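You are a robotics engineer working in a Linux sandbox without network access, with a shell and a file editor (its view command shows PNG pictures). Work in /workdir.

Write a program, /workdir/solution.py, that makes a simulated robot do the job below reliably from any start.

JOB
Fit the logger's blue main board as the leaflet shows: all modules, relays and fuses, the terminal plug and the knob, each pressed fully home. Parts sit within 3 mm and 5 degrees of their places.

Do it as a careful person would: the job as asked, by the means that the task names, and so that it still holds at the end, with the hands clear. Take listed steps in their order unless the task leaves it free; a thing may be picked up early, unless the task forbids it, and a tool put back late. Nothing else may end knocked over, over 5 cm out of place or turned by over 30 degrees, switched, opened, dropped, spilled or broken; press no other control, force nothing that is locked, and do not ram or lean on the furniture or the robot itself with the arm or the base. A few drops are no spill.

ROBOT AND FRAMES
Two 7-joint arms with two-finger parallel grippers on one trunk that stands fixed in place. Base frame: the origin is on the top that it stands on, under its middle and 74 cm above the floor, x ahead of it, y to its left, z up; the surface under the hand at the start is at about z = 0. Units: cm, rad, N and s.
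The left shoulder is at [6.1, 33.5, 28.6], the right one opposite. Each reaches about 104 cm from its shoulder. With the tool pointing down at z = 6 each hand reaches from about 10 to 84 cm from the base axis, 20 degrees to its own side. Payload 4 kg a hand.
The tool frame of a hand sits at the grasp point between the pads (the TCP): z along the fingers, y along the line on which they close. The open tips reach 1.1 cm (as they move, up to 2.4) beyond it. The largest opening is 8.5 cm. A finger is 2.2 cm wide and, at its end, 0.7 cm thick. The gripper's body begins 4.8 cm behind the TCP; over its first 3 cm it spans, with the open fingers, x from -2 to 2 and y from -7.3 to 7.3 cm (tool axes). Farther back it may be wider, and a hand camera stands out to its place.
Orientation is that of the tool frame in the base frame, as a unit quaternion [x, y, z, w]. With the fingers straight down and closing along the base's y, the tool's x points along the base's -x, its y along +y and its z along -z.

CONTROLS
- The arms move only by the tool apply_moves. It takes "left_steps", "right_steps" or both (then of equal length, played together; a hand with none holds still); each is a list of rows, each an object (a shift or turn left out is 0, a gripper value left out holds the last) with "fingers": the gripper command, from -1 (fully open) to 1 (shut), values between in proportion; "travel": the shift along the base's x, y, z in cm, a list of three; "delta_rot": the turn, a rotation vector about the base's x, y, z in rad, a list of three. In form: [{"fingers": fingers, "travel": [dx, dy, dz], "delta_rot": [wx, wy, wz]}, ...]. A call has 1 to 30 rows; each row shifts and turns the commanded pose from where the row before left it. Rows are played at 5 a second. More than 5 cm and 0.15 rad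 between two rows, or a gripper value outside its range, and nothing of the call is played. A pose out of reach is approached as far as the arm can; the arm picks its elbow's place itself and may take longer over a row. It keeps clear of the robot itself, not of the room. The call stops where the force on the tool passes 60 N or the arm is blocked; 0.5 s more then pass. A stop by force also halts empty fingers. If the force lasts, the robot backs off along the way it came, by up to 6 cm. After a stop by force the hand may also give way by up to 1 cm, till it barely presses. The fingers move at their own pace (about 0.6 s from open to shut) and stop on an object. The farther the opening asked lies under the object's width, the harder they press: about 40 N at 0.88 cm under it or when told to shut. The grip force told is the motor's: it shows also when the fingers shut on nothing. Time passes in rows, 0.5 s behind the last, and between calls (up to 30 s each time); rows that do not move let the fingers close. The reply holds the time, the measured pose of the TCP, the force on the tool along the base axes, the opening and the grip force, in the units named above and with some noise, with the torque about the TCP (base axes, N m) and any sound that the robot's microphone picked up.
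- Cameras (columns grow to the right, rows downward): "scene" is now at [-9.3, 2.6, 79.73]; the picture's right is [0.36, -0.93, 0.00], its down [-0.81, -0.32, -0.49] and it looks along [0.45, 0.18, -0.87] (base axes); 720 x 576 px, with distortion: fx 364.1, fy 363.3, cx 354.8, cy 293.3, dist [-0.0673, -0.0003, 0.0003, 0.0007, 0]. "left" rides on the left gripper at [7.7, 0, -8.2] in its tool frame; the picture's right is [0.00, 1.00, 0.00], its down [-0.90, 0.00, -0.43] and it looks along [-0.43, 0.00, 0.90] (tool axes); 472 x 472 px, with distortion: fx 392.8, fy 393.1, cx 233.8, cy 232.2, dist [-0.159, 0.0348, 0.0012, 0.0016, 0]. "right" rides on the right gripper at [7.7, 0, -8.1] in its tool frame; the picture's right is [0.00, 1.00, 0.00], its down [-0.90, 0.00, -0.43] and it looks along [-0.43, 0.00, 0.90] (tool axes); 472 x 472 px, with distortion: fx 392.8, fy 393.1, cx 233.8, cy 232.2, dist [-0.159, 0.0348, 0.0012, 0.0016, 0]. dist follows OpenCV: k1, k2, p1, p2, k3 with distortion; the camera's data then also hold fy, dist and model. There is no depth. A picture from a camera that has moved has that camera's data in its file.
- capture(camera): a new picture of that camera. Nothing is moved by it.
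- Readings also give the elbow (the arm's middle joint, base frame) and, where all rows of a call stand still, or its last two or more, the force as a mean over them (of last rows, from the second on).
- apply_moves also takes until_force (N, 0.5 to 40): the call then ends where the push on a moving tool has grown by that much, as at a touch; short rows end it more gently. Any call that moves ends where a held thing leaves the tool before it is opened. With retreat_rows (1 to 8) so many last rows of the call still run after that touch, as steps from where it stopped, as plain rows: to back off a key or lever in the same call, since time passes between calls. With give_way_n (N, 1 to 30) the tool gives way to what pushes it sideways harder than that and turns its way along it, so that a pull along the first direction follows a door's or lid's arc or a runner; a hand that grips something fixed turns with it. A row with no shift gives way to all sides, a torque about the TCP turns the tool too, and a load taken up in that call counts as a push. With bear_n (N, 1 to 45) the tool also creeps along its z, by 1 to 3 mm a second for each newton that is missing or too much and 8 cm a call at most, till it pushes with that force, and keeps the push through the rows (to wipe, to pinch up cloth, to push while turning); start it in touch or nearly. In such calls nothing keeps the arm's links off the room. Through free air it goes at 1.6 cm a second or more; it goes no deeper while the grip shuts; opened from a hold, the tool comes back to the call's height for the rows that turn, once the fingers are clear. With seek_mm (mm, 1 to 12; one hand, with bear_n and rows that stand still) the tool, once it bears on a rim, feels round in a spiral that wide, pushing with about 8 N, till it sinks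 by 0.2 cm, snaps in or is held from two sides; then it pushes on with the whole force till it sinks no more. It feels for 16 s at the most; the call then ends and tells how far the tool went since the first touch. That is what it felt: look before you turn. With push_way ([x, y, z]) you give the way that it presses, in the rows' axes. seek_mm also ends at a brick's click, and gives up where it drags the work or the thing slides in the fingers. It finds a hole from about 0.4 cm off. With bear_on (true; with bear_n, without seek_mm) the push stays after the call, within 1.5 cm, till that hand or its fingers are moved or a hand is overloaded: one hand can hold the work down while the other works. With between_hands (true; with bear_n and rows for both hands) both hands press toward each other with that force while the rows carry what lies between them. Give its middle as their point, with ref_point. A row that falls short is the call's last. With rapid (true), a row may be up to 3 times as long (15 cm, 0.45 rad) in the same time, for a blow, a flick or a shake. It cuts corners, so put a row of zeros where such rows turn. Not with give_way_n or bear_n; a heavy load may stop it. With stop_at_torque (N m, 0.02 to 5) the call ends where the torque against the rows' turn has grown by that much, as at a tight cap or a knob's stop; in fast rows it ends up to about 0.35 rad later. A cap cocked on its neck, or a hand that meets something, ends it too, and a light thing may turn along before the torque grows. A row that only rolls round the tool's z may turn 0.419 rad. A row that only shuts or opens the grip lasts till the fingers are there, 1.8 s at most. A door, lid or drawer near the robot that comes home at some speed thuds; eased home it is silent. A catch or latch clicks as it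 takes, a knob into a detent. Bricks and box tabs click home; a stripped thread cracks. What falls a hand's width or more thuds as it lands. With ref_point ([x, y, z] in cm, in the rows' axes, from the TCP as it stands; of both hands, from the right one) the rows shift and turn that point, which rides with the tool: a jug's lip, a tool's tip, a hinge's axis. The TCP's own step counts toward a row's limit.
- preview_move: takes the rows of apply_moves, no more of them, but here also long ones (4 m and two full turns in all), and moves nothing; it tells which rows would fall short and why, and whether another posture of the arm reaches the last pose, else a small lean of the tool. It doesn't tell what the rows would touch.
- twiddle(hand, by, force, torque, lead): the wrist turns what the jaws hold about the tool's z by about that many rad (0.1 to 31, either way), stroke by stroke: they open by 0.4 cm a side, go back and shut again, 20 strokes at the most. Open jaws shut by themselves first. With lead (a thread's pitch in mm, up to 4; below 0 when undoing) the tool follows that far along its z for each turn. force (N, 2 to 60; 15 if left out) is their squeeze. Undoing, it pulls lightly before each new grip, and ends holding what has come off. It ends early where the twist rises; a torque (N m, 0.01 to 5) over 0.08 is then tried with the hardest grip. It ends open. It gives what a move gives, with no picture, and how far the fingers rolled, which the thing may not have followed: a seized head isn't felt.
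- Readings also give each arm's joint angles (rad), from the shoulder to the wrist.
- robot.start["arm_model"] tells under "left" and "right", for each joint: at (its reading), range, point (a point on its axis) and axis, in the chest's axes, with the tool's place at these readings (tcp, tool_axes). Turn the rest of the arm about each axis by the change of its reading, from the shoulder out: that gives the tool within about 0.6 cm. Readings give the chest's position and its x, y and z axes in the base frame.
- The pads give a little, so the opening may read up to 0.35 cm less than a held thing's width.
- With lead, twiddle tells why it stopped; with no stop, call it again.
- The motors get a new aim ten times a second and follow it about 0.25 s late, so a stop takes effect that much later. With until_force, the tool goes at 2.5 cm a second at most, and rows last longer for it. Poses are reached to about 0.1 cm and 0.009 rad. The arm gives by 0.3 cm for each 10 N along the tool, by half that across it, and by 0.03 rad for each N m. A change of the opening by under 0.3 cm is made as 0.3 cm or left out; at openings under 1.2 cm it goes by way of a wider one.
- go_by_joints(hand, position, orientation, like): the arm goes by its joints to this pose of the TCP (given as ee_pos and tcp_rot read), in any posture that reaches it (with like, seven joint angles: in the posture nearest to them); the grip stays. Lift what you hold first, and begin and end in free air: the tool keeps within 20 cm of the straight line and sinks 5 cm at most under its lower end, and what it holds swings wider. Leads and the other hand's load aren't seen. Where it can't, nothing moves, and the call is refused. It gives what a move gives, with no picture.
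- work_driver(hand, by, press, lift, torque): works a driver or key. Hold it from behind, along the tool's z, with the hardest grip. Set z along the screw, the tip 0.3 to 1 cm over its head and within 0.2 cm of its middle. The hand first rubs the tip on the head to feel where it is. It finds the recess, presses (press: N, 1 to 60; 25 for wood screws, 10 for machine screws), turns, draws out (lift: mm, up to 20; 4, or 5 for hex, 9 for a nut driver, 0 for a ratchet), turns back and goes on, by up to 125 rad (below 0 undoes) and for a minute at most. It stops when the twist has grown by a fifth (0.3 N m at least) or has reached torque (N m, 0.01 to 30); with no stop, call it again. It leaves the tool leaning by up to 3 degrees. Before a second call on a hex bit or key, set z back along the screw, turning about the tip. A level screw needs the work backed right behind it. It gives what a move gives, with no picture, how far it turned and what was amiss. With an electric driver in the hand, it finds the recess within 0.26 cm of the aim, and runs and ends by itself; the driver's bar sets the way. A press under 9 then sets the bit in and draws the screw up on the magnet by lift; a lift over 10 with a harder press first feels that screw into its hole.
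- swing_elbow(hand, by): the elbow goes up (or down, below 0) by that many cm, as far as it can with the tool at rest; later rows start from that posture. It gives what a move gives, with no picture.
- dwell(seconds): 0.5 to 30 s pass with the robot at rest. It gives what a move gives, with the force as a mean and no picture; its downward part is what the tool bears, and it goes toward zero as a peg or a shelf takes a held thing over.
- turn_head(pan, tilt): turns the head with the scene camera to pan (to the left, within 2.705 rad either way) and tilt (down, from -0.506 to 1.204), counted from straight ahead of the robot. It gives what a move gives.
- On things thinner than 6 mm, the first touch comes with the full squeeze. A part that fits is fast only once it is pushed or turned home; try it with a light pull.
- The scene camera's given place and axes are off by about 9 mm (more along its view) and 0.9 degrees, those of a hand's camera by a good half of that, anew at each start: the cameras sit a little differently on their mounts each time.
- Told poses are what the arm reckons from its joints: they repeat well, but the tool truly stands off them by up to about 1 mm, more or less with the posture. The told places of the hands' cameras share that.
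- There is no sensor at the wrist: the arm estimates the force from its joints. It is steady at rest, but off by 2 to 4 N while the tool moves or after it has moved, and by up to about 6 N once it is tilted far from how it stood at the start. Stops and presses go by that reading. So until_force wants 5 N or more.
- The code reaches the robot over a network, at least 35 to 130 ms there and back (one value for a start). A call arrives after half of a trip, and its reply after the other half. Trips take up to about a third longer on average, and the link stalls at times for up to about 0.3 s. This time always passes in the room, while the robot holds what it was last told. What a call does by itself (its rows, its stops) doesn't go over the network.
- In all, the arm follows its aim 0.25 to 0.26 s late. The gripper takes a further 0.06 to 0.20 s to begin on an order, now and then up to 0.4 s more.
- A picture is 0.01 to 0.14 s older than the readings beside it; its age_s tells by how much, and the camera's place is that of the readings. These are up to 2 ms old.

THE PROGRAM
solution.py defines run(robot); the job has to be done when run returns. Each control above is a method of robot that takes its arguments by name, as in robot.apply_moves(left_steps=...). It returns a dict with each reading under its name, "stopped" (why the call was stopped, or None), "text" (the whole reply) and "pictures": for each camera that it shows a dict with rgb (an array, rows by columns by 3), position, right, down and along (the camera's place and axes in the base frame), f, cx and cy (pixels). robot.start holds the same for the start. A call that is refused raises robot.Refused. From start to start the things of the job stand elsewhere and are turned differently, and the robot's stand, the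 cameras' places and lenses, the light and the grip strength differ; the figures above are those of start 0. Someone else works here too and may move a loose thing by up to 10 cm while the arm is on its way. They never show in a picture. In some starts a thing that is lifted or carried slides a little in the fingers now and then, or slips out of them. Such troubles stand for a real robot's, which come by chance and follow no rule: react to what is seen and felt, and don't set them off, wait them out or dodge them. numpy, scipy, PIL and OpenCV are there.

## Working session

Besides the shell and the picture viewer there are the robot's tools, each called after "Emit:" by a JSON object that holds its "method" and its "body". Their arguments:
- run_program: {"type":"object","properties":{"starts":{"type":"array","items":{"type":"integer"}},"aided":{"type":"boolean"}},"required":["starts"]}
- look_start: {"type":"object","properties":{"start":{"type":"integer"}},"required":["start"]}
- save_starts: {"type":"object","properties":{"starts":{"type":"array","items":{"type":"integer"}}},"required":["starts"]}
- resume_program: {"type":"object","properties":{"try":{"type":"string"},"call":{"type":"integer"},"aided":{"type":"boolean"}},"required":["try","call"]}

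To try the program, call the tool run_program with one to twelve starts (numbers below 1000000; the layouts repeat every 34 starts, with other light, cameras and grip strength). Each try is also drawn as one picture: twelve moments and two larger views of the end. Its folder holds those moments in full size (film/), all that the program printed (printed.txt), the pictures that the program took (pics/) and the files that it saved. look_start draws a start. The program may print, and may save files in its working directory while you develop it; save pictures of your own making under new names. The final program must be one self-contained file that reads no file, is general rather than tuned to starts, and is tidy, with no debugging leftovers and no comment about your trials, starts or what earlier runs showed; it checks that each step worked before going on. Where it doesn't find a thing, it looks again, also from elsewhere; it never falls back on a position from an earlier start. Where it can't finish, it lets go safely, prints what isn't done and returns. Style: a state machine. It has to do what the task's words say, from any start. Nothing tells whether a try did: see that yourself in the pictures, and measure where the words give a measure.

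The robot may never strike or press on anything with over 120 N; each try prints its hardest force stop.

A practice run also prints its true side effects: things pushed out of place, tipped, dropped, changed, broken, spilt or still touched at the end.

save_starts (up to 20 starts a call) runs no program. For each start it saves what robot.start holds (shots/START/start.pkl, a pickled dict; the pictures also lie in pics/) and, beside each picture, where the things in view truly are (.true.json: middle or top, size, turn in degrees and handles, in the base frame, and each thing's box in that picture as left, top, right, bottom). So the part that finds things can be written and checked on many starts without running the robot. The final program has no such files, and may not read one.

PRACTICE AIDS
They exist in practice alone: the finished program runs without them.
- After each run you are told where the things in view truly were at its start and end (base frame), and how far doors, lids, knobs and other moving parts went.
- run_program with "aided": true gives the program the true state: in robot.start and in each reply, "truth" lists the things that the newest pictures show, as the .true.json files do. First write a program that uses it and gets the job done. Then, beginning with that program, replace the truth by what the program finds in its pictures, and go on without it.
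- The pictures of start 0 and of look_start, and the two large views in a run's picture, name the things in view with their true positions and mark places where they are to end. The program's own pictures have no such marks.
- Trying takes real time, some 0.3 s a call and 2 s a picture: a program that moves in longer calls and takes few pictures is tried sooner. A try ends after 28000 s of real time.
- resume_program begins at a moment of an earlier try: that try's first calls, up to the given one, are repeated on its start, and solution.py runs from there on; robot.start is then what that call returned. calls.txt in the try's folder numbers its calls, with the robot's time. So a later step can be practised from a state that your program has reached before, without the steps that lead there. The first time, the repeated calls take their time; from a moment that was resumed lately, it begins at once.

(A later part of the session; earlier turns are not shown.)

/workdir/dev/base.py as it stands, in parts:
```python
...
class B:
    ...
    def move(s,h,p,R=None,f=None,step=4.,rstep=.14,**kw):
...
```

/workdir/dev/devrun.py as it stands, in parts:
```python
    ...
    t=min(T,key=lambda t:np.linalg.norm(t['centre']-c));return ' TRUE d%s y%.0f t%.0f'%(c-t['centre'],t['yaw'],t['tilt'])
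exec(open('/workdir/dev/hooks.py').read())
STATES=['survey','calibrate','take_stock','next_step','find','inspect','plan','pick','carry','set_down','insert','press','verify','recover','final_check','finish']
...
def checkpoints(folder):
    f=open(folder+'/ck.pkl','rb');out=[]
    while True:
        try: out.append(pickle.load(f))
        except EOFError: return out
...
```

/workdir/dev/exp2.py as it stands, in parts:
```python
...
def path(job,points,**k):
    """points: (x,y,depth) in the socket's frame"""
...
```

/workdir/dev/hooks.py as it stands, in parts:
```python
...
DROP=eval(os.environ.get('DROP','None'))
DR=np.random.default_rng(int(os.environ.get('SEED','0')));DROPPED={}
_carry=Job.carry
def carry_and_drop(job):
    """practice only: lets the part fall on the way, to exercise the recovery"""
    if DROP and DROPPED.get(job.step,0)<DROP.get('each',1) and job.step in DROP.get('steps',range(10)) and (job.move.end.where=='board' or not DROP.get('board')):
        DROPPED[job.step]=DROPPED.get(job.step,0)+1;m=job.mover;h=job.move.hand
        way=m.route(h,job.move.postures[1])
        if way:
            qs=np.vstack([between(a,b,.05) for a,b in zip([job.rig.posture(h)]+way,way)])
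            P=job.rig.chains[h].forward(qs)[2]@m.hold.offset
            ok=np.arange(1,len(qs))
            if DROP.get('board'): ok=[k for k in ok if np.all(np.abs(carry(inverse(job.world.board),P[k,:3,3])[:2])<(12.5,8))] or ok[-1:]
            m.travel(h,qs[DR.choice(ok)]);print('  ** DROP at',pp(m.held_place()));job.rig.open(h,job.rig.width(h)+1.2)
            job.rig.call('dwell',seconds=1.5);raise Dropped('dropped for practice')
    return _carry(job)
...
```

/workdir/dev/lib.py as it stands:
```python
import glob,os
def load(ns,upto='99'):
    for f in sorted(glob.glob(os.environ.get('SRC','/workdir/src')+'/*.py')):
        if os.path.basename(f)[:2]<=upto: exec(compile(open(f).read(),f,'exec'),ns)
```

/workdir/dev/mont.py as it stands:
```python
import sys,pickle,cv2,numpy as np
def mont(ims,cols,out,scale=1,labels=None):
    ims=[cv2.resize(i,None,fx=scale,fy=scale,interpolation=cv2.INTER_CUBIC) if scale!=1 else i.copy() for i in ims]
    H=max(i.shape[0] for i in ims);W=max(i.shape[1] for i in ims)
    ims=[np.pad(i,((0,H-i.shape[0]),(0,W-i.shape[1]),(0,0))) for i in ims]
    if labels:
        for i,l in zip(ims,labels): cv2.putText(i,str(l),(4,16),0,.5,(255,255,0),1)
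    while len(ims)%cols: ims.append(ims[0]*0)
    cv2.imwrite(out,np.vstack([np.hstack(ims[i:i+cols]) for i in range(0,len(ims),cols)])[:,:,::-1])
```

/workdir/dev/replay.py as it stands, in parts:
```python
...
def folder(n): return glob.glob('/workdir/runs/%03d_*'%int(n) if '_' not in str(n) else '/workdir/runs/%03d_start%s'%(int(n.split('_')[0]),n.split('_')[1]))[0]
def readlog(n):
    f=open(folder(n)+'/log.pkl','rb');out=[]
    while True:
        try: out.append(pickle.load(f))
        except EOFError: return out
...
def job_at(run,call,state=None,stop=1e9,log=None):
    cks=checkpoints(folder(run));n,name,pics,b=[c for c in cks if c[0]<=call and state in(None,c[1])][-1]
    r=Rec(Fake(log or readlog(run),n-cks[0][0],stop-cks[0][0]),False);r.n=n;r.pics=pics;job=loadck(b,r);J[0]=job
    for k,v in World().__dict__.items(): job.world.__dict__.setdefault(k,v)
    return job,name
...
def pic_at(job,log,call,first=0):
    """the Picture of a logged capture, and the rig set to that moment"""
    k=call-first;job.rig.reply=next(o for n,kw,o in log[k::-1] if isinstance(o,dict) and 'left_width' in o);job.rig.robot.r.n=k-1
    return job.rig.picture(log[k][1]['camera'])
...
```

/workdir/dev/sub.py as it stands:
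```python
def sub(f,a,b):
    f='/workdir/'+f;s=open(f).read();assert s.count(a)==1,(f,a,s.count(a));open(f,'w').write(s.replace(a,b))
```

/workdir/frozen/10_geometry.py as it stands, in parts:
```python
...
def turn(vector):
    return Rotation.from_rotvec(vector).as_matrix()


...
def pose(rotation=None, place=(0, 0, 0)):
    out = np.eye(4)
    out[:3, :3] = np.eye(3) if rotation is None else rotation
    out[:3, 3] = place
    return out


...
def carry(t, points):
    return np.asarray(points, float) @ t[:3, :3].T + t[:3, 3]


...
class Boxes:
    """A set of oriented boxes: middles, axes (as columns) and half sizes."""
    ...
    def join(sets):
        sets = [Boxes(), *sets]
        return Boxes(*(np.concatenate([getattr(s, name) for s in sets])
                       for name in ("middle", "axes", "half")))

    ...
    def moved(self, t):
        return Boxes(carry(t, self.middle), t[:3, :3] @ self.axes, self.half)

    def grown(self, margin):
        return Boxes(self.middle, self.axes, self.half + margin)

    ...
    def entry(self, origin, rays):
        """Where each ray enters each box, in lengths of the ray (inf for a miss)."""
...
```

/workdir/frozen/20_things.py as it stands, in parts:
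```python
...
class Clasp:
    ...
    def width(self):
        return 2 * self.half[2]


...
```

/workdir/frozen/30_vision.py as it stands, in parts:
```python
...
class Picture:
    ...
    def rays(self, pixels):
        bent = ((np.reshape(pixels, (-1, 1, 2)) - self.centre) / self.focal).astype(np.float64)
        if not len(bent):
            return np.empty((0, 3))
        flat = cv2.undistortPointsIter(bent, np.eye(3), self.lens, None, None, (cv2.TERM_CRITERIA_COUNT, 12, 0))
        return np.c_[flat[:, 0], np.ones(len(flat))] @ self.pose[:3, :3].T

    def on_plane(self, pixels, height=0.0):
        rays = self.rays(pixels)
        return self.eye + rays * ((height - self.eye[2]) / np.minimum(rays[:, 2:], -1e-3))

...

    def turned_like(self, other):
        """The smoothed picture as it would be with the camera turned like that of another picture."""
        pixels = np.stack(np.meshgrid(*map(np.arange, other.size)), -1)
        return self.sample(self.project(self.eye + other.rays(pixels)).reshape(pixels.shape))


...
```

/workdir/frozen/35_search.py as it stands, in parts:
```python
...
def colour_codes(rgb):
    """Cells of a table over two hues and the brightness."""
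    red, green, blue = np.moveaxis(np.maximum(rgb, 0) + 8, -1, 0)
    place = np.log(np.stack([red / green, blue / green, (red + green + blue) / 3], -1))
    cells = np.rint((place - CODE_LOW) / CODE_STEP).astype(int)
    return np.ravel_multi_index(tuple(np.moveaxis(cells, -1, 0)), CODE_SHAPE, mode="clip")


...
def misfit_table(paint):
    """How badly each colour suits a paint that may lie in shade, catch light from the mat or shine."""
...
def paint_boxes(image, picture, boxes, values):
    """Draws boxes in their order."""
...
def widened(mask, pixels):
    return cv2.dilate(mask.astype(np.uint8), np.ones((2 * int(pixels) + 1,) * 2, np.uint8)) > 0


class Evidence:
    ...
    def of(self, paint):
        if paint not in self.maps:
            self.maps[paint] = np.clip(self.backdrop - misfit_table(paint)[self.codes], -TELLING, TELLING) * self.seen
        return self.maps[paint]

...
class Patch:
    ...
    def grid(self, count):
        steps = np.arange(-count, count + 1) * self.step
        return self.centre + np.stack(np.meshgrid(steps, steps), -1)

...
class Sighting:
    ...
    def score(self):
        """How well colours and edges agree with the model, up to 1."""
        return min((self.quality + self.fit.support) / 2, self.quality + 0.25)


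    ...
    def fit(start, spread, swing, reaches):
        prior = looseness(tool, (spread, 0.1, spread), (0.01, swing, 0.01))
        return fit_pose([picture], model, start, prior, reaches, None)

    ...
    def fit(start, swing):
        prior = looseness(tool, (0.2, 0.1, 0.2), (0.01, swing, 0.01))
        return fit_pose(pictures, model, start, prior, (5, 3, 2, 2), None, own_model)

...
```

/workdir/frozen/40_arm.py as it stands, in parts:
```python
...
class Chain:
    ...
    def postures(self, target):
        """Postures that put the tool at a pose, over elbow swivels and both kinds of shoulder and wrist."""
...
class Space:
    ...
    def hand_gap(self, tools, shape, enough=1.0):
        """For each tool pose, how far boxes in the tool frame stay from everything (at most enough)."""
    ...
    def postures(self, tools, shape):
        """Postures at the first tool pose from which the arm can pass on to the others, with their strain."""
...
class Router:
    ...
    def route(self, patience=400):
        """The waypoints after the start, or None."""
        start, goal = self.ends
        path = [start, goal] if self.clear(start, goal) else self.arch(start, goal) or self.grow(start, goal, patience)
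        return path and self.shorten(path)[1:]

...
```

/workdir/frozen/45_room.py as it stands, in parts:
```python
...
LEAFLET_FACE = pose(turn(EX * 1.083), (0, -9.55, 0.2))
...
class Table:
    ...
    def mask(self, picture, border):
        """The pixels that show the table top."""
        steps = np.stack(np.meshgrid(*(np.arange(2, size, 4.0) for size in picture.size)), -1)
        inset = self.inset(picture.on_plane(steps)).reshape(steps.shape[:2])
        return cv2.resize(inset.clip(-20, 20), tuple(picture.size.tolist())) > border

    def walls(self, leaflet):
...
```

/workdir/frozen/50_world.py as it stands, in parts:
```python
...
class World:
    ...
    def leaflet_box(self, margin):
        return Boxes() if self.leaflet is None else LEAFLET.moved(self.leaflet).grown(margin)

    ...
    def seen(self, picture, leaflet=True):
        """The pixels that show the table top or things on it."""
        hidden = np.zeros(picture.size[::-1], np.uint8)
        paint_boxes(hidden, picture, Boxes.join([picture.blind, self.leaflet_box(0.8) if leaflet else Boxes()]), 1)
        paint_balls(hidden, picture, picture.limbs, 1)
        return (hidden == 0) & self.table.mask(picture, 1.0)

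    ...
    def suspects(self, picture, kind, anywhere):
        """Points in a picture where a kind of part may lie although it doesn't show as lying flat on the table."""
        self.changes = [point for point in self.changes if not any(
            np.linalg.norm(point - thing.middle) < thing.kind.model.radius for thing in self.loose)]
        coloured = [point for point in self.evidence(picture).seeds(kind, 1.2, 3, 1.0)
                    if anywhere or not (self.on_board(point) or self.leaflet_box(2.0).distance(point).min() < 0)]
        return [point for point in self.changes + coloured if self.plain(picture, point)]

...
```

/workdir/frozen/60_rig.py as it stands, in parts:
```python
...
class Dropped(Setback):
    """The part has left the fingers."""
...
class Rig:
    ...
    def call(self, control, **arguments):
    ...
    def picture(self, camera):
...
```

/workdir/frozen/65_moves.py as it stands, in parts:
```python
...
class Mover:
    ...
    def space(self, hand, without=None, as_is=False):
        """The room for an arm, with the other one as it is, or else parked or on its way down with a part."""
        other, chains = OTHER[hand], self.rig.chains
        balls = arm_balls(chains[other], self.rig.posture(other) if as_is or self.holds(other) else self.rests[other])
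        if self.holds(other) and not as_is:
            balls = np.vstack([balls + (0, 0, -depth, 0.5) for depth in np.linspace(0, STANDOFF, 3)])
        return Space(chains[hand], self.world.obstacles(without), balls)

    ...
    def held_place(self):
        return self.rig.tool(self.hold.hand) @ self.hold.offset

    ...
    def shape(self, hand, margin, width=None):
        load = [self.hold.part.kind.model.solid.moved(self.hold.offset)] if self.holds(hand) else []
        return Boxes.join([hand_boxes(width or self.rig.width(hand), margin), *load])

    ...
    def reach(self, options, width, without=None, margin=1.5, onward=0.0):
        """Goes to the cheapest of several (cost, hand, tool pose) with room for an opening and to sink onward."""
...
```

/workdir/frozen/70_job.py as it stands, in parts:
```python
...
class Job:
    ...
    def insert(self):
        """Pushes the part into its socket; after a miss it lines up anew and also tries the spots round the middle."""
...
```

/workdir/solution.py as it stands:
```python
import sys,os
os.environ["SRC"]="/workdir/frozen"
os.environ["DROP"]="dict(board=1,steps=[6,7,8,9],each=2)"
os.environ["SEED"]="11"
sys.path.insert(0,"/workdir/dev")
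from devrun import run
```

```bash
cd /workdir && grep -n "leaflet_box\|LEAFLET\|\.seen(" src/*.py | cut -c1-170; grep -n "leaflet_box\|LEAFLET" dev/*.py | cut -c1-150; cat dev/ob.sh; cat dev/t_room.py | head -40
```

```text
src/45_room.py:4:LEAFLET_FACE = pose(turn(EX * 1.083), (0, -9.55, 0.2))
src/45_room.py:5:LEAFLET = Boxes.join([Boxes.of([(-21, 21, 0, 29.8, -6, 0)]).moved(LEAFLET_FACE),
src/45_room.py:55:    face = carry(LEAFLET_FACE, [(x, y, 0) for x in across for y in up])
src/45_room.py:59:        inner, outer = (carry(LEAFLET_FACE, [(x, side, 0) for x in across]
src/50_world.py:88:    def leaflet_box(self, margin):
src/50_world.py:89:        return Boxes() if self.leaflet is None else LEAFLET.moved(self.leaflet).grown(margin)
src/50_world.py:92:        return Boxes.join([TABLE_TOP, MAST, BEHIND_MAST, self.walls, self.felt, self.leaflet_box(self.leaflet_margin),
src/50_world.py:104:        paint_boxes(hidden, picture, Boxes.join([picture.blind, self.leaflet_box(0.8) if leaflet else Boxes()]), 1)
src/50_world.py:113:        return Evidence(picture.behind(self.uprights()), self.seen(picture), self.things(without))
src/50_world.py:116:        seen = self.seen(picture.behind(BOARD.hull.grown(0.7).moved(self.board)), leaflet=False)
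src/50_world.py:121:        evidence = Evidence(picture, self.seen(picture, leaflet=False))
src/50_world.py:136:        free = Boxes.join([MAST, self.leaflet_box(0.5)]).distance(CELLS).min(1).reshape(hidden.shape) > 0
src/50_world.py:150:                 & self.seen(picture) & self.seen(before))
src/50_world.py:169:            inner = cv2.erode(self.seen(picture).astype(np.uint8), np.ones((41, 41), np.uint8), borderValue=0)
src/50_world.py:198:        seen, board = self.seen(picture), BOARD.hull.moved(self.board)
src/50_world.py:220:                    if anywhere or not (self.on_board(point) or self.leaflet_box(2.0).distance(point).min() < 0)]
src/50_world.py:272:                        self.seen(picture), others)
src/70_job.py:90:            view = Evidence(picture, world.seen(picture))
src/70_job.py:110:        sighting = search([Evidence(pictures[-1], world.seen(pictures[-1]))], BOARD_KIND, board[:3, 3] + DECK * EZ,
dev/strays.py:16:    lf=w.leaflet_box(0).distance(pts*(1,1,0)+EZ).min(1)
dev/t_room.py:17:    T=true(n,'leaflet');c=carry(LEAFLET_FACE,[(x,y,0) for x in(-21,21) for y in(0,30)])
dev/v_leaf.py:11:        h=np.zeros(p.size[::-1],np.uint8);paint_boxes(h,p,w.leaflet_box(m),1)
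cd /workdir/dev; export OMP_NUM_THREADS=1; (timeout 560 python3 t_onboard.py ${1:-_} 0 > /tmp/o0 2>&1 &  timeout 560 python3 t_onboard.py ${1:-_} 1 > /tmp/o1 2>&1; wait); sort /tmp/o0 /tmp/o1
import sys;sys.path.insert(0,'/workdir/dev')
from devrun import *
import devrun
World.place_board=World.place_board.__closure__[1].cell_contents if False else World.place_board
ALL=pickle.load(open('/workdir/dev/allt.pkl','rb'))
def true(n,key):
    t=[t for t in ALL[n] if key in t['name']][0];return flat_pose(*t['centre'][:2],np.radians(t['yaw']))
class R:
    def __init__(s,st): s.start=st;s.truth=[]
    def capture(s,camera): return s.start
E=[]
for n in eval(sys.argv[1]):
    s=pickle.load(open('/workdir/shots/%d/start.pkl'%n,'rb'));job=Job(R(s));J[0]=job
    so=sys.stdout;sys.stdout=io.StringIO();job.place_room([job.rig.picture('scene')]);sys.stdout=so;w=job.world
    d=lambda a,b:difference(a,b,b[:3,3])[[0,1,5]]*(1,1,57.3)
    if w.leaflet is None: print(n,'none');continue
    T=true(n,'leaflet');c=carry(LEAFLET_FACE,[(x,y,0) for x in(-21,21) for y in(0,30)])
    print(n,'b',d(w.board,true(n,'main board')),'l',d(w.leaflet,T),'%.1f'%np.linalg.norm(carry(T,c)-carry(w.leaflet,c),axis=1).max(),end=' | ' if n%2==0 else '\n')
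```

```bash
cd /workdir && cat > /tmp/e.py <<'EOF'
import sys;sys.path.insert(0,'/workdir/dev')
from sub import sub
sub('src/45_room.py','''LEAFLET = Boxes.join([Boxes.of([(-21, 21, 0, 29.8, -6, 0)]).moved(LEAFLET_FACE),
                      Boxes.of([(-21, 21, -9.65, 9.65, 0, 0.3), (-21, 21, 0, 9.65, 0, 17)])])

''','''LEAFLET_FOOT = Boxes.of([(-22, 22, -11, -8.8, 0, 0.3)])


def leaflet_boxes(margin):
    """The leaflet, with a margin round all but its foot, where a part may come to lie."""
    side = 21 + margin
    face = Boxes.of([(-21, 21, 0, 29.8, -6, 0), (-side, side, 2 * margin, 29.8 + margin, -6 - margin, margin)])
    return Boxes.join([face.moved(LEAFLET_FACE), Boxes.of([(-21, 21, -9.65, 0, 0, 0.3)]),
                       Boxes.of([(-side, side, -margin, 9.65 + margin, 0, 17 + margin)])])

''')
sub('src/45_room.py','''        steps = np.stack(np.meshgrid(*(np.arange(2, size, 4.0) for size in picture.size)), -1)
        inset = self.inset(picture.on_plane(steps)).reshape(steps.shape[:2])
        return cv2.resize(inset.clip(-20, 20), tuple(picture.size.tolist())) > border
''','''        return picture.map(lambda pixels: self.inset(picture.on_plane(pixels)).clip(-20, 20)) > border
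''')
sub('src/30_vision.py','''    def turned_like(self, other):''','''    def map(self, function):
        """A function of pixel places over the whole picture, worked out on a coarse grid."""
        steps = np.stack(np.meshgrid(*(np.arange(1.5, size, 4.0) for size in self.size)), -1)
        return cv2.resize(function(steps).reshape(steps.shape[:2]).astype(np.float32), tuple(self.size.tolist()))

    def covered(self, boxes):
        """The pixels that look at any of some large boxes."""
        return self.map(lambda pixels: np.isfinite(boxes.entry(self.eye, self.rays(pixels))).any(1)) > 0.5

    def turned_like(self, other):''')
sub('src/50_world.py','''LEAFLET.moved(self.leaflet).grown(margin)''','''leaflet_boxes(margin).moved(self.leaflet)''')
sub('src/50_world.py','''        paint_boxes(hidden, picture, Boxes.join([picture.blind, self.leaflet_box(0.8) if leaflet else Boxes()]), 1)
''','''        if leaflet and self.leaflet is not None:
            paper = widened(misfit_table(PAINTS.index("white"))[colour_codes(picture.smooth)] < 2, 1)
            hidden |= np.where(picture.covered(LEAFLET_FOOT.moved(self.leaflet)), paper,
                               picture.covered(self.leaflet_box(1.0)))
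        paint_boxes(hidden, picture, picture.blind, 1)
''')
sub('src/35_search.py','''        return min((self.quality + self.fit.support) / 2, self.quality + 0.25)''','''        return min((self.quality + self.fit.support) / 2, self.quality + max(0.25, self.fit.support - 0.45))''')
EOF
python3 /tmp/e.py && cat > dev/v_leaf.py <<'EOF'
from replay import *
log=readlog('43_63')
job,name=job_at('43_63',497,log=log)
w=job.world
ims=[]
for c in (496,499):
    p=pic_at(job,log,c)
    t=time.time();s=w.seen(p);print(time.time()-t)
    im=np.clip(p.rgb,0,255).astype(np.uint8).copy();im[~s]=im[~s]//2+np.array([0,0,100],np.uint8)
    ims.append(cv2.resize(im,None,fx=1.6,fy=1.6,interpolation=cv2.INTER_NEAREST))
    print(w.suspects(p,KINDS['red fuse'],True))
mont(ims,2,'/workdir/viz/a.png',1)
EOF
cd dev && OMP_NUM_THREADS=1 python3 v_leaf.py
```

```text
0.15918302536010742
[]
0.04260993003845215
[array([30.52,  0.41,  1.2 ]), array([30.52,  1.96,  1.2 ]), array([43.67,  5.64,  1.2 ])]
```

View /workdir/viz/a.png

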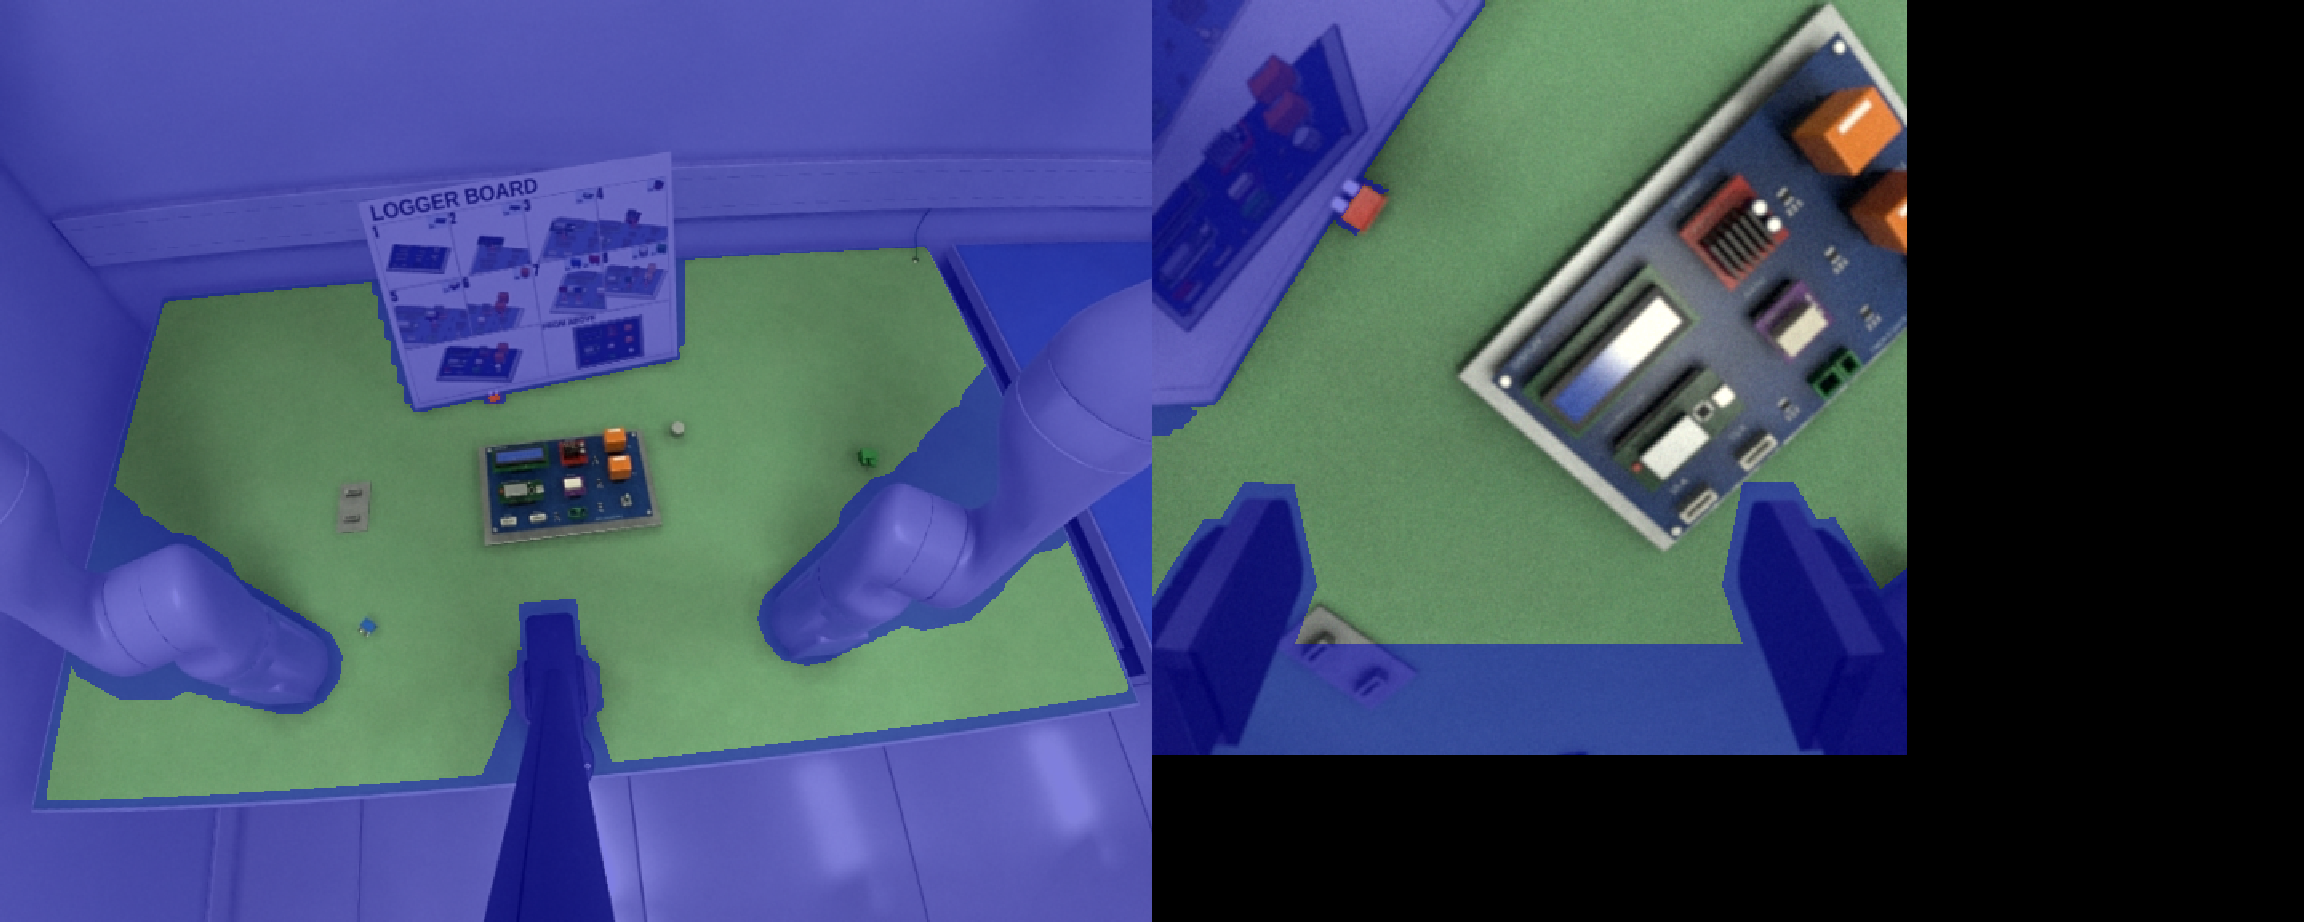

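```bash
cd /workdir && cat > /tmp/e.py <<'EOF'
import sys;sys.path.insert(0,'/workdir/dev')
from sub import sub
sub('src/50_world.py','''            paper = widened(misfit_table(PAINTS.index("white"))[colour_codes(picture.smooth)] < 2, 1)
''','''            coloured = misfit_table(PAINTS.index("white"))[colour_codes(picture.smooth)] > 2
            paper = widened(~widened(coloured, 1), 2)
''')
sub('dev/hooks.py','''        way=m.route(h,job.move.postures[1])
        if way:''','''        if DROP.get('foot'):
            at=carry(job.world.leaflet,(DR.uniform(-17,17),DR.uniform(-11,-9.3),6.5))
            opts=[(abs(l)+.1*DR.random(),h,pose(turn(EZ*y)@turn(EY*l)@FINGERS_DOWN,at)) for y in EIGHTHS for l in (0,-.3,.3,-.6,.6)]
            try: m.reach(opts,job.rig.width(h)+1.2,None,0.3)
            except Unreachable as e: print('  ** no foot drop',e);return _carry(job)
            print('  ** DROP at',pp(m.held_place()));job.rig.call('dwell',seconds=1.5);raise Dropped('dropped for practice')
        way=m.route(h,job.move.postures[1])
        if way:''')
EOF
python3 /tmp/e.py && cd dev && OMP_NUM_THREADS=1 python3 v_leaf.py && cd .. && sh dev/ob.sh | awk '{print}' | tail -70 | cut -c1-150; cat dev/use_dev.sh
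```

```text
0.10214042663574219
[]
0.03879141807556152
[array([30.52,  0.41,  1.2 ]), array([30.52,  1.96,  1.2 ]), array([43.67,  5.64,  1.2 ])]
21_1_448     relay     n2 sus [0, '-'] err [ 0.21  0.01 -0.02] tilt   2/  0 g 48.1 q 0.81 s0.69 sc 0.75 lead 4.1 ok 6s
21_1_467     relay     n2 sus [0, '-'] err [ 0.14  0.07 -0.13] tilt   1/  0 g 49.7 q 0.82 s0.64 sc 0.73 lead 4.4 ok 5s
21_1_485     relay     n2 sus [0, '-'] err [ 0.22  0.01 -0.02] tilt   2/  0 g 48.8 q 0.82 s0.69 sc 0.76 lead 4.2 ok 5s
22_31_375    relay     n2 sus [0, 0] err [ 0.   -0.09 -0.11] tilt  89/ 90 g 64.2 q 0.80 s0.76 sc 0.78 lead 2.9 ok 6s
23_1_121     display   n2 sus ['-', '-'] err [ 0.05  0.02 -0.17] tilt   1/  0 g 92.7 q 0.67 s0.60 sc 0.64 lead 1.7 ok 3s
24_6_133     display   n2 sus [0, '-'] err [-0.11  0.04 -0.14] tilt   1/  0 g 92.3 q 0.64 s0.59 sc 0.62 lead 5.9 ok 4s
24_6_710     relay     n2 sus [0, 0] err [-0.12  0.07 -0.19] tilt 102/103 g 60.8 q 0.75 s0.71 sc 0.73 lead 1.3 ok 5s
24_6_872     red fuse  n2 sus [0, 0] err [-0.19  0.05 -0.13] tilt  53/ 52 g 15.7 q 0.92 s0.91 sc 0.92 lead inf ok 3s
26 30
26 30
27_11_1241   blue fuse n2 sus ['-', 0] err [ 1.03 -0.21 -1.07] tilt  32/ 88 g -0.3 q-0.21 s0.46 sc 0.04 lead inf miss 3s
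27_11_1401   blue fuse n2 sus [1, '-'] err [ 0.18  0.08 -0.07] tilt  87/ 88 g  2.5 q 0.12 s0.86 sc 0.49 lead inf ok 3s
27_11_1413   blue fuse n2 sus ['-', '-'] err [ 0.64  0.04 -0.51] tilt  24/ 88 g  0.2 q-0.16 s0.59 sc 0.09 lead inf miss 3s
27_11_1833   blue fuse n2 sus [1, '-'] err [ 0.17  0.11 -0.11] tilt  88/ 88 g  7.1 q 0.42 s0.85 sc 0.64 lead inf ok 3s
27_11_1848   blue fuse n2 sus [0, 0] err [ 0.18  0.09 -0.09] tilt  87/ 88 g  9.5 q 0.63 s0.83 sc 0.73 lead inf ok 3s
27_11_1863   blue fuse n2 sus [1, 0] err [ 0.18  0.06 -0.07] tilt  87/ 88 g 10.8 q 0.57 s0.92 sc 0.74 lead inf ok 4s
27_11_876    relay     n2 sus [0, 0] err [ 0.14  0.11 -0.05] tilt   0/  0 g 55.7 q 0.79 s0.73 sc 0.76 lead 4.9 ok 6s
27_11_920    blue fuse n2 sus [1, 0] err [ 0.18  0.09 -0.11] tilt  88/ 88 g  8.7 q 0.57 s0.87 sc 0.72 lead inf ok 4s
31_20_246    driver    n2 sus [0, '-'] err [-0.13  0.02 -0.09] tilt   0/  0 g 27.0 q 0.35 s0.79 sc 0.57 lead 6.6 ok 9s
34_26_799    knob      n2 sus [0, 0] err [-0.03  0.11 -0.17] tilt  91/ 90 g 10.7 q 0.42 s0.76 sc 0.59 lead 0.2 ok 7s
34_26_822    knob      n4 sus [0, '-'] err [-0.11  0.1  -0.11] tilt  90/ 90 g 16.5 q 0.38 s0.63 sc 0.51 lead 0.0 ok 10s
38_18_385    relay     n2 sus [0, 0] err [ 0.01  0.09 -0.15] tilt   5/  4 g 55.8 q 0.86 s0.65 sc 0.76 lead 5.5 ok 4s
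39_35_325    shunt     n2 sus [0, 0] err [-0.04 -0.06 -0.1 ] tilt 128/129 g 26.8 q 0.66 s0.73 sc 0.70 lead 5.8 ok 4s
41_48_1206   knob      n2 sus [0, '-'] err [ 0.02 -0.04 -0.09] tilt  90/ 90 g 14.7 q 0.49 s0.69 sc 0.59 lead 0.8 ok 6s
41_48_1438   knob      n2 sus [0, 0] err [ 0.02 -0.03 -0.08] tilt  90/ 90 g 10.4 q 0.37 s0.73 sc 0.55 lead 0.5 ok 4s
41_48_1516   knob      n4 sus [0, 0] err [-0.03 -0.06 -0.07] tilt  89/ 90 g 23.0 q 0.57 s0.74 sc 0.66 lead 0.6 ok 9s
41_48_848    knob      n2 sus [0, 0] err [0.02 0.15 1.07] tilt  56/ 90 g 11.1 q 0.39 s0.55 sc 0.47 lead 1.0 WRONG! 5s
41_48_872    knob      n4 sus [0, 0] err [-0.04 -0.05 -0.11] tilt  90/ 90 g 20.4 q 0.54 s0.68 sc 0.61 lead 0.8 ok 7s
41_48_905    knob      n3 sus [0, 0] err [-0.02 -0.05 -0.09] tilt  90/ 90 g 19.8 q 0.54 s0.79 sc 0.67 lead 1.0 ok 9s
41_48_934    knob      n4 sus [0, 0] err [-0.06  0.04 -0.09] tilt  91/ 90 g 22.7 q 0.59 s0.74 sc 0.67 lead 0.9 ok 7s
41_48_969    knob      n3 sus [0, 0] err [ 0.01 -0.06 -0.09] tilt  91/ 90 g 25.7 q 0.62 s0.79 sc 0.71 lead 1.2 ok 9s
41_50_250    driver    n2 sus [0, 0] err [ 0.15  0.05 -0.11] tilt   0/  0 g 24.4 q 0.26 s0.73 sc 0.50 lead 5.1 ok 7s
42_48_1040   knob      n2 sus [0, '-'] err [ 0.18 -0.51  0.23] tilt 124/  0 g  6.9 q 0.14 s0.31 sc 0.23 lead 0.5 miss 6s
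42_48_1378   knob      n2 sus [0, 0] err [ 0.01 -0.01 -0.08] tilt   0/  0 g 15.7 q 0.44 s0.72 sc 0.58 lead 1.4 ok 6s
42_48_1403   knob      n2 sus [0, '-'] err [-0.02 -0.   -0.09] tilt   1/  0 g 12.2 q 0.47 s0.73 sc 0.60 lead 1.5 ok 6s
42_48_1483   knob      n3 sus [0, 0] err [-0.03 -0.   -0.11] tilt   0/  0 g 19.2 q 0.32 s0.71 sc 0.52 lead 1.9 ok 8s
42_48_1949   knob      n2 sus [0, 0] err [-0.18  0.11  0.17] tilt   7/  0 g 15.7 q 0.56 s0.56 sc 0.56 lead 1.7 ok 7s
42_48_2149   knob      n2 sus ['-', 0] err [-0.34 -0.03 -0.  ] tilt   7/  0 g  5.6 q 0.26 s0.31 sc 0.28 lead 0.8 LOW 6s
42_48_2284   knob      n2 sus [0, 0] err [-0.03 -0.02 -0.06] tilt   0/  0 g 13.5 q 0.41 s0.75 sc 0.58 lead 1.1 ok 6s
42_48_2331   knob      n2 sus [0, 0] err [-0.02  0.04 -0.13] tilt   1/  0 g 12.2 q 0.42 s0.73 sc 0.57 lead 1.3 ok 7s
42_48_2358   knob      n2 sus [0, 0] err [-0.02 -0.03 -0.11] tilt   1/  0 g 13.1 q 0.46 s0.74 sc 0.60 lead 1.6 ok 4s
42_48_2434   red fuse  n2 sus [0, 0] err [ 0.   -0.07 -0.1 ] tilt  87/ 88 g 12.3 q 0.79 s0.85 sc 0.82 lead inf ok 2s
42_48_2514   blue fuse n2 sus [0, 2] err [ 0.02 -0.03 -0.07] tilt 115/117 g 10.5 q 0.54 s0.79 sc 0.67 lead inf ok 3s
42_48_2708   blue fuse n2 sus [0, 0] err [ 0.01 -0.02 -0.04] tilt 117/117 g 12.1 q 0.52 s0.80 sc 0.66 lead inf ok 3s
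42_48_2861   blue fuse n2 sus [0, 0] err [ 0.02 -0.01 -0.08] tilt 115/117 g  6.6 q 0.34 s0.82 sc 0.58 lead inf ok 3s
42_48_3074   blue fuse n2 sus [0, '-'] err [0.82 1.17 4.28] tilt  41/117 g -0.3 q-0.09 s0.38 sc 0.14 lead inf miss 3s
42_48_3214   blue fuse n2 sus [0, 1] err [ 0.01 -0.03 -0.1 ] tilt 117/117 g  7.9 q 0.41 s0.87 sc 0.64 lead inf ok 3s
42_48_3514   blue fuse n2 sus [0, 0] err [ 0.02 -0.03 -0.07] tilt 115/117 g  9.0 q 0.47 s0.79 sc 0.63 lead inf ok 3s
42_48_3587   blue fuse n2 sus [1, 0] err [ 0.03 -0.03 -0.08] tilt 115/117 g  4.6 q 0.12 s0.76 sc 0.43 lead inf ok 4s
42_48_3703   blue fuse n2 sus [0, '-'] err [ 0.01 -0.03 -0.08] tilt 115/117 g  5.4 q 0.22 s0.82 sc 0.52 lead inf ok 3s
42_48_3950   blue fuse n2 sus [1, 0] err [ 0.   -0.02 -0.07] tilt 114/117 g  9.4 q 0.43 s0.79 sc 0.61 lead inf ok 3s
42_48_4160   blue fuse n2 sus [0, 0] err [-0.   -0.02 -0.04] tilt 115/117 g  5.4 q 0.24 s0.80 sc 0.52 lead inf ok 2s
42_48_4390   blue fuse n2 sus [0, 0] err [ 0.02 -0.01 -0.03] tilt 116/117 g 10.6 q 0.45 s0.75 sc 0.60 lead inf ok 3s
42_48_4461   blue fuse n2 sus [1, 0] err [ 0.41 -0.03 -0.17] tilt  38/117 g  1.3 q 0.09 s0.42 sc 0.26 lead inf miss 2s
42_48_4543   blue fuse n2 sus [0, 0] err [ 0.01 -0.03 -0.1 ] tilt 115/117 g  8.1 q 0.36 s0.83 sc 0.59 lead inf ok 2s
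42_48_4687   blue fuse n2 sus [0, 1] err [-0.01 -0.02 -0.11] tilt 116/117 g  8.7 q 0.45 s0.82 sc 0.63 lead inf ok 2s
42_48_4774   blue fuse n2 sus [0, 0] err [ 0.01 -0.03 -0.09] tilt 114/117 g  5.0 q 0.25 s0.81 sc 0.53 lead inf ok 2s
42_48_5267   blue fuse n2 sus [0, '-'] err [1.08 1.8  3.73] tilt  89/117 g  0.4 q-1.00 s0.31 sc-0.75 lead inf miss 2s
42_48_5521   blue fuse n2 sus [0, 0] err [ 0.01 -0.03 -0.08] tilt 115/117 g  9.7 q 0.46 s0.76 sc 0.61 lead inf ok 3s
42_48_5665   blue fuse n2 sus [1, '-'] err [ 0.02 -0.02 -0.07] tilt 115/117 g  2.5 q 0.11 s0.80 sc 0.46 lead inf ok 2s
42_48_5767   blue fuse n2 sus [1, '-'] err [ 0.01 -0.03 -0.11] tilt 114/117 g  7.0 q 0.32 s0.69 sc 0.51 lead inf ok 3s
42_48_876    knob      n2 sus [0, 0] err [-0.03 -0.03 -0.16] tilt   0/  0 g 14.4 q 0.42 s0.62 sc 0.52 lead 1.1 ok 4s
# use_dev.sh ["DROP dict"] [seed]
rm -rf /workdir/frozen; cp -r /workdir/src /workdir/frozen
printf 'import sys,os\nos.environ["SRC"]="/workdir/frozen"\nos.environ["DROP"]="%s"\nos.environ["SEED"]="%s"\nsys.path.insert(0,"/workdir/dev")\nfrom devrun import run\n' "${1:-None}" "${2:-0}" > /workdir/solution.py
```

```bash
cd /workdir && sh dev/use_dev.sh "dict(foot=1,steps=[1,3,4,6,7,8,9],each=1)" 5
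```

```text
(no output)
```

Emit:
{"method": "run_program", "body": {"starts": [63,51], "aided": true}}

```text
start 63: the program ran to its end; ended at 1356 s after 627 calls; force stops 0; side effects: none; picture: runs/044_start63/film.png
truly, at the start (base frame, cm): blue main board middle [28.1, -3.8, 2.1], turned -88.0 degrees; display module middle [44.3, 35.3, 0.9], turned 144.0 degrees; controller module middle [33.6, 16.4, 0.9], turned 60.0 degrees; red driver module middle [40.4, -42.8, 1.4], turned -156.0 degrees; purple shunt module middle [15.8, 3.1, 1.0], turned 117.0 degrees; orange relay middle [16.0, -26.1, 1.1], turned 31.0 degrees; orange relay middle [42.5, -30.2, 1.1], turned 89.0 degrees; red blade fuse middle [39.3, 2.1, 0.2], turned -86.0 degrees; blue blade fuse middle [10.1, 23.7, 0.2], turned 49.0 degrees; green terminal plug middle [28.4, -48.3, 0.8], turned 77.0 degrees; silver knob middle [35.5, -20.9, 0.9], turned 23.0 degrees; logger leaflet middle [55.7, -1.2, 13.3], turned -81.0 degrees; fuse stand middle [27.5, 26.5, 0.6], turned -90.0 degrees
truly, at the end (base frame, cm): blue main board middle [28.1, -3.8, 2.1], turned -88.0 degrees; display module middle [31.7, 2.5, 3.0], turned -88.0 degrees; controller module middle [26.5, 2.7, 2.9], turned -88.0 degrees; red driver module middle [31.9, -5.1, 3.4], turned -87.0 degrees; purple shunt module middle [26.7, -4.7, 3.1], turned -88.0 degrees; orange relay middle [28.2, -11.0, 4.0], turned -88.0 degrees; orange relay middle [32.5, -10.9, 4.0], turned -88.0 degrees; red blade fuse middle [22.4, 4.6, 3.3], turned -89.0 degrees; blue blade fuse middle [22.5, 0.6, 3.2], turned -87.0 degrees; green terminal plug middle [22.8, -4.8, 3.2], turned -88.0 degrees; silver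 knob middle [24.0, -11.6, 3.9], turned 168.0 degrees
All parts are fitted.SUMMARY calls 627 pics 625 t 1356 real 866 (robot 623) fitted 10 setbacks

start 51: the program ran to its end; ended at 1409 s after 658 calls; force stops 0; side effects: none; picture: runs/044_start51/film.png
truly, at the start (base frame, cm): blue main board middle [29.6, -21.4, 2.1], turned -95.0 degrees; display module middle [5.7, -13.3, 0.9], turned -159.0 degrees; controller module middle [43.7, 4.2, 0.9], turned 176.0 degrees; purple shunt module middle [39.3, -47.2, 1.0], turned -18.0 degrees; orange relay middle [23.8, -41.0, 1.1], turned -138.0 degrees; orange relay middle [33.8, -53.3, 1.1], turned -152.0 degrees; red blade fuse middle [37.2, -5.0, 0.2], turned -103.0 degrees; blue blade fuse middle [8.2, 8.5, 0.2], turned -21.0 degrees; green terminal plug middle [18.2, -38.9, 0.8], turned 170.0 degrees; silver knob middle [27.0, -53.0, 0.9], turned -93.0 degrees; fuse stand middle [27.5, 6.5, 0.6], turned -90.0 degrees; logger leaflet middle [55.2, -24.0, 13.3], turned -91.0 degrees
truly, at the end (base frame, cm): blue main board middle [29.6, -21.4, 2.1], turned -95.0 degrees; display module middle [34.0, -15.6, 3.0], turned -95.0 degrees; controller module middle [28.8, -14.8, 2.9], turned -95.0 degrees; red driver module middle [33.3, -23.2, 3.4], turned -95.0 degrees; purple shunt module middle [28.2, -22.1, 3.1], turned -95.0 degrees; orange relay middle [28.8, -28.6, 4.0], turned -95.0 degrees; orange relay middle [33.2, -29.0, 4.0], turned -95.0 degrees; red blade fuse middle [25.0, -12.4, 3.2], turned 84.0 degrees; blue blade fuse middle [24.7, -16.4, 3.2], turned 83.0 degrees; green terminal plug middle [24.3, -21.7, 3.2], turned -95.0 degrees; silver knob middle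 [24.6, -28.6, 3.9], turned -59.0 degrees
All parts are fitted.SUMMARY calls 658 pics 655 t 1409 real 881 (robot 673) fitted 10 setbacks 6:pick: part as planned x1;
```

```bash
cd /workdir && cat solution.py && ls runs | tail -3 && grep -n "DROP\|no foot\|SETBACK" runs/044_start63/log.txt runs/044_start51/log.txt | head -40; sed -n 1,80p dev/devrun.py
```

```text
import sys,os
os.environ["SRC"]="/workdir/frozen"
os.environ["DROP"]="dict(foot=1,steps=[1,3,4,6,7,8,9],each=1)"
os.environ["SEED"]="5"
sys.path.insert(0,"/workdir/dev")
from devrun import run
043_start63
044_start51
044_start63
runs/044_start63/log.txt:77:  ** no foot drop no posture for the hand
runs/044_start63/log.txt:151:  ** no foot drop no posture for the hand
runs/044_start63/log.txt:185:  ** no foot drop no posture for the hand
runs/044_start63/log.txt:269:  ** no foot drop no posture for the hand
runs/044_start63/log.txt:322:  ** no foot drop no posture for the hand
runs/044_start63/log.txt:356:  ** no foot drop no posture for the hand
runs/044_start63/log.txt:390:  ** no foot drop no posture for the hand
runs/044_start51/log.txt:80:  ** no foot drop no posture for the hand
runs/044_start51/log.txt:151:  ** no foot drop no posture for the hand
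runs/044_start51/log.txt:189:  ** no foot drop no posture for the hand
runs/044_start51/log.txt:289:  !! SETBACK in pick step 6 #439: the fingers did not close on the part as planned
runs/044_start51/log.txt:305:  ** no foot drop no posture for the hand
runs/044_start51/log.txt:339:  ** no foot drop no posture for the hand
runs/044_start51/log.txt:390:  ** no foot drop no posture for the hand
runs/044_start51/log.txt:424:  ** no foot drop no posture for the hand
"""dev wrapper: logs states, records replies (log.pkl), checkpoints; replay offline with dev/replay.py"""
import sys,os,pickle,time,io,traceback,re,json
sys.path.insert(0,'/workdir/dev')
import lib;lib.load(globals())
np.set_printoptions(precision=2,suppress=True,linewidth=220)
NAMES={'display module':'display','controller module':'controller','red driver module':'driver','purple shunt module':'shunt','orange relay':'relay','red blade fuse':'red fuse','blue blade fuse':'blue fuse','green terminal plug':'plug','silver knob':'knob','fuse stand':'stand','blue main board':'board','logger leaflet':'leaflet'}
KN={id(v):k for k,v in KINDS.items()};KN[id(BOARD_KIND)]='board'
def nm(k): return KN[id(k)]
def pp(P): return '(%.2f %.2f %.2f y%.1f t%.1f)'%(*P[:3,3],np.degrees(heading(P[:3,0])),np.degrees(np.arccos(np.clip(P[2,2],-1,1))))
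class Rec:
    """wraps the robot"""
    def __init__(s,r,keep=True):
        s.r=r;s.start=r.start;s.Refused=r.Refused;s.n=0;s.pics=0;s.t=r.start.get('time',0);s.truth={};s.f=open('log.pkl','wb') if keep else None;s.put(('start',{},r.start));s.real=0
    def put(s,x):
        if s.f: pickle.dump(x,s.f);s.f.flush()
    def __getattr__(s,name):
        def f(**kw):
            s.n+=1;t0=time.time()
            try: o=getattr(s.r,name)(**kw)
            except s.Refused as e: s.put((name,kw,str(e)));raise
            finally: s.real+=time.time()-t0
            o=dict(o);s.put((name,kw,o));s.t=o.get('time',s.t);s.pics=s.n if name=='capture' else s.pics
            if o.get('stopped'): print('     #%d %s STOP %s'%(s.n,name,o['stopped'].replace('the force on the tool changed by as much as was asked','FORCE').replace("; the commanded pose now lies on the row's line, as far along as the tool got",'')[:200]))
            if o.get('heard'): print('     #%d heard %s'%(s.n,o['heard']))
            if name=='capture' and o.get('truth'): s.truth=o['truth']
            return o
        return f
class P(pickle.Pickler):
    def persistent_id(s,o):
        if isinstance(o,Kind): return nm(o)
        if isinstance(o,Rec): return 'robot'
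        if isinstance(o,Picture):
            if not hasattr(o,'file'):
                o.file=os.path.abspath('kept_%d.pkl'%rec().n);pickle.dump({k:v.astype(np.float16) if k in('rgb','smooth') else v for k,v in o.__dict__.items()},open(o.file,'wb'))
            return o.file
def loadck(b,robot):
    class U(pickle.Unpickler):
        def persistent_load(s,k):
            if k.endswith('.pkl'):
                p=Picture.__new__(Picture);p.__dict__={a:v.astype(np.float32) if a in('rgb','smooth') else v for a,v in pickle.load(open(k,'rb')).items()};return p
            return robot if k=='robot' else BOARD_KIND if k=='board' else KINDS[k]
    return U(io.BytesIO(b)).load()
def after(cls,name,fn):
    old=getattr(cls,name) if cls else globals()[name]
    def new(*a,**k):
        r=old(*a,**k);fn(r,*a,**k);return r
    if cls: setattr(cls,name,new)
    else: globals()[name]=new
J=[None]
def rec(): return J[0].rig.robot
def tru(kind,place):
    c=carry(place,kind.model.middle);T=[t for t in rec().truth if NAMES.get(t['name'])==nm(kind)]
    if not T: return ''
    t=min(T,key=lambda t:np.linalg.norm(t['centre']-c));return ' TRUE d%s y%.0f t%.0f'%(c-t['centre'],t['yaw'],t['tilt'])
exec(open('/workdir/dev/hooks.py').read())
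STATES=['survey','calibrate','take_stock','next_step','find','inspect','plan','pick','carry','set_down','insert','press','verify','recover','final_check','finish']
STATES+=[n for n in EXTRA_STATES if hasattr(Job,n)]
CK=[]
def wrap(name):
    old=getattr(Job,name)
    def new(s):
        r=s.rig.robot;J[0]=s
        print('[%s] step %s #%d pic %d t %.0f real %.0f (robot %.0f)'%(name,s.step,r.n,r.pics,r.t,time.time()-T0,r.real),flush=True)
        if r.f:
            tb=s.world.table
            if tb is not None: pics=tb.__dict__.pop('pictures',None)
            b=io.BytesIO();P(b).dump(s)
            if tb is not None and pics: tb.pictures=pics
            pickle.dump((r.n,name,r.pics,b.getvalue()),open('ck.pkl','ab'))
        try: return old(s)
        except Setback as e: print('  !! SETBACK in %s step %s #%d: %s'%(name,s.step,r.n,str(e)[:200]));SB.append((s.step,name,str(e)[:50]));raise
    new.__name__=name;setattr(Job,name,new)
SB=[]
for n in STATES: wrap(n)
T0=time.time()
job_run=run
SO=[None]
def summary(r):
    sys.stdout.close();sys.stdout=SO[0];print(*[l[:150] for l in open('log.txt').read().split('\n')[-3:] if l[:1] not in ' ['],end='')
    print('SUMMARY calls %d pics %d t %.0f real %.0f (robot %.0f) fitted %d setbacks %s'%(r.n,r.pics,r.t,time.time()-T0,r.real,len(J[0].world.fitted),' '.join('%s:%s:%s x%d;'%(a,b,c[-16:],SB.count((a,b,c))) for a,b,c in list(dict.fromkeys(SB))[:12])))
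```

```bash
cd /workdir && sed -n 70,80p runs/044_start63/log.txt | cut -c1-160; cat > dev/t_foot.py <<'EOF'
from replay import *
log=readlog('44_63')
n=[c[0] for c in checkpoints(folder('44_63')) if c[1]=='carry'][1]
job,name=job_at('44_63',n,'carry',log=log)
m=job.mover;h=job.move.hand;w=job.world
print(job.step,h,w.leaflet[:3,3])
sp=m.space(h);shape=m.shape(h,0.3,job.rig.width(h)+1.2)
for yy in (-9.3,-10,-11,-12):
  at=carry(w.leaflet,(0,yy,6.5))
  T=[pose(turn(EZ*y)@turn(EY*l)@FINGERS_DOWN,at) for y in EIGHTHS for l in (0,-.3,.3,-.6,.6)]
  g=sp.hand_gap(T,shape);print(yy,at,g.max(),[len(sp.postures([t],shape)[0]) for t,x in zip(T,g) if x>0])
print(w.leaflet_box(1.5).middle,w.leaflet_box(1.5).half)
EOF
cd dev && OMP_NUM_THREADS=1 python3 t_foot.py
```

```text
   plan left w1.70 0>0 board (26.49 2.66 2.01 y-88.4 t0.0) cost 1.6
[approach] step 1 #148 pic 148 t 363 real 254 (robot 160)
   confirm True (33.59 16.43 -0.09 y59.5 t0.0)  TRUE d[-0.01  0.03 -0.11] y60 t0 pic 152
[pick] step 1 #155 pic 152 t 383 real 260 (robot 165)
     #156 shut w 1.72 F [-0.6, 1.0, -0.4]
   gripped [-0.02  0.03 -0.    0.21  0.   -0.52] sup 0.66 n 95 marks 122 pic 157 TRUE d[-0.07 -0.01 -0.11] y60/60 t1/0
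[carry] step 1 #158 pic 157 t 386 real 262 (robot 167)
  ** no foot drop no posture for the hand
[watch] step 1 #161 pic 157 t 394 real 268 (robot 172)
[line_up] step 1 #166 pic 157 t 407 real 277 (robot 180)
   held [ 0.09 -0.06  0.06 -0.03 -0.08  0.18] sup 0.74 n 90 pic 167 TRUE d[ 0.   -0.02 -0.13] y-88/-88 t0/0
1 left [55.5 -1.5  0. ]
-9.3 [46.29 -2.76  6.5 ] -2.0619405582580903 []
-10 [45.59 -2.86  6.5 ] -1.7244288378265435 []
-11 [44.6  -2.99  6.5 ] -1.0330705991663844 []
-12 [43.61 -3.13  6.5 ] -0.14970277811704502 []
[[55.58 -1.49 11.96]
 [56.63 -1.35 13.94]
 [50.72 -2.15  0.15]
 [60.28 -0.85  9.25]] [[21.   14.9   3.  ]
 [22.5  14.15  4.5 ]
 [21.    4.83  0.15]
 [22.5   6.33  9.25]]
```

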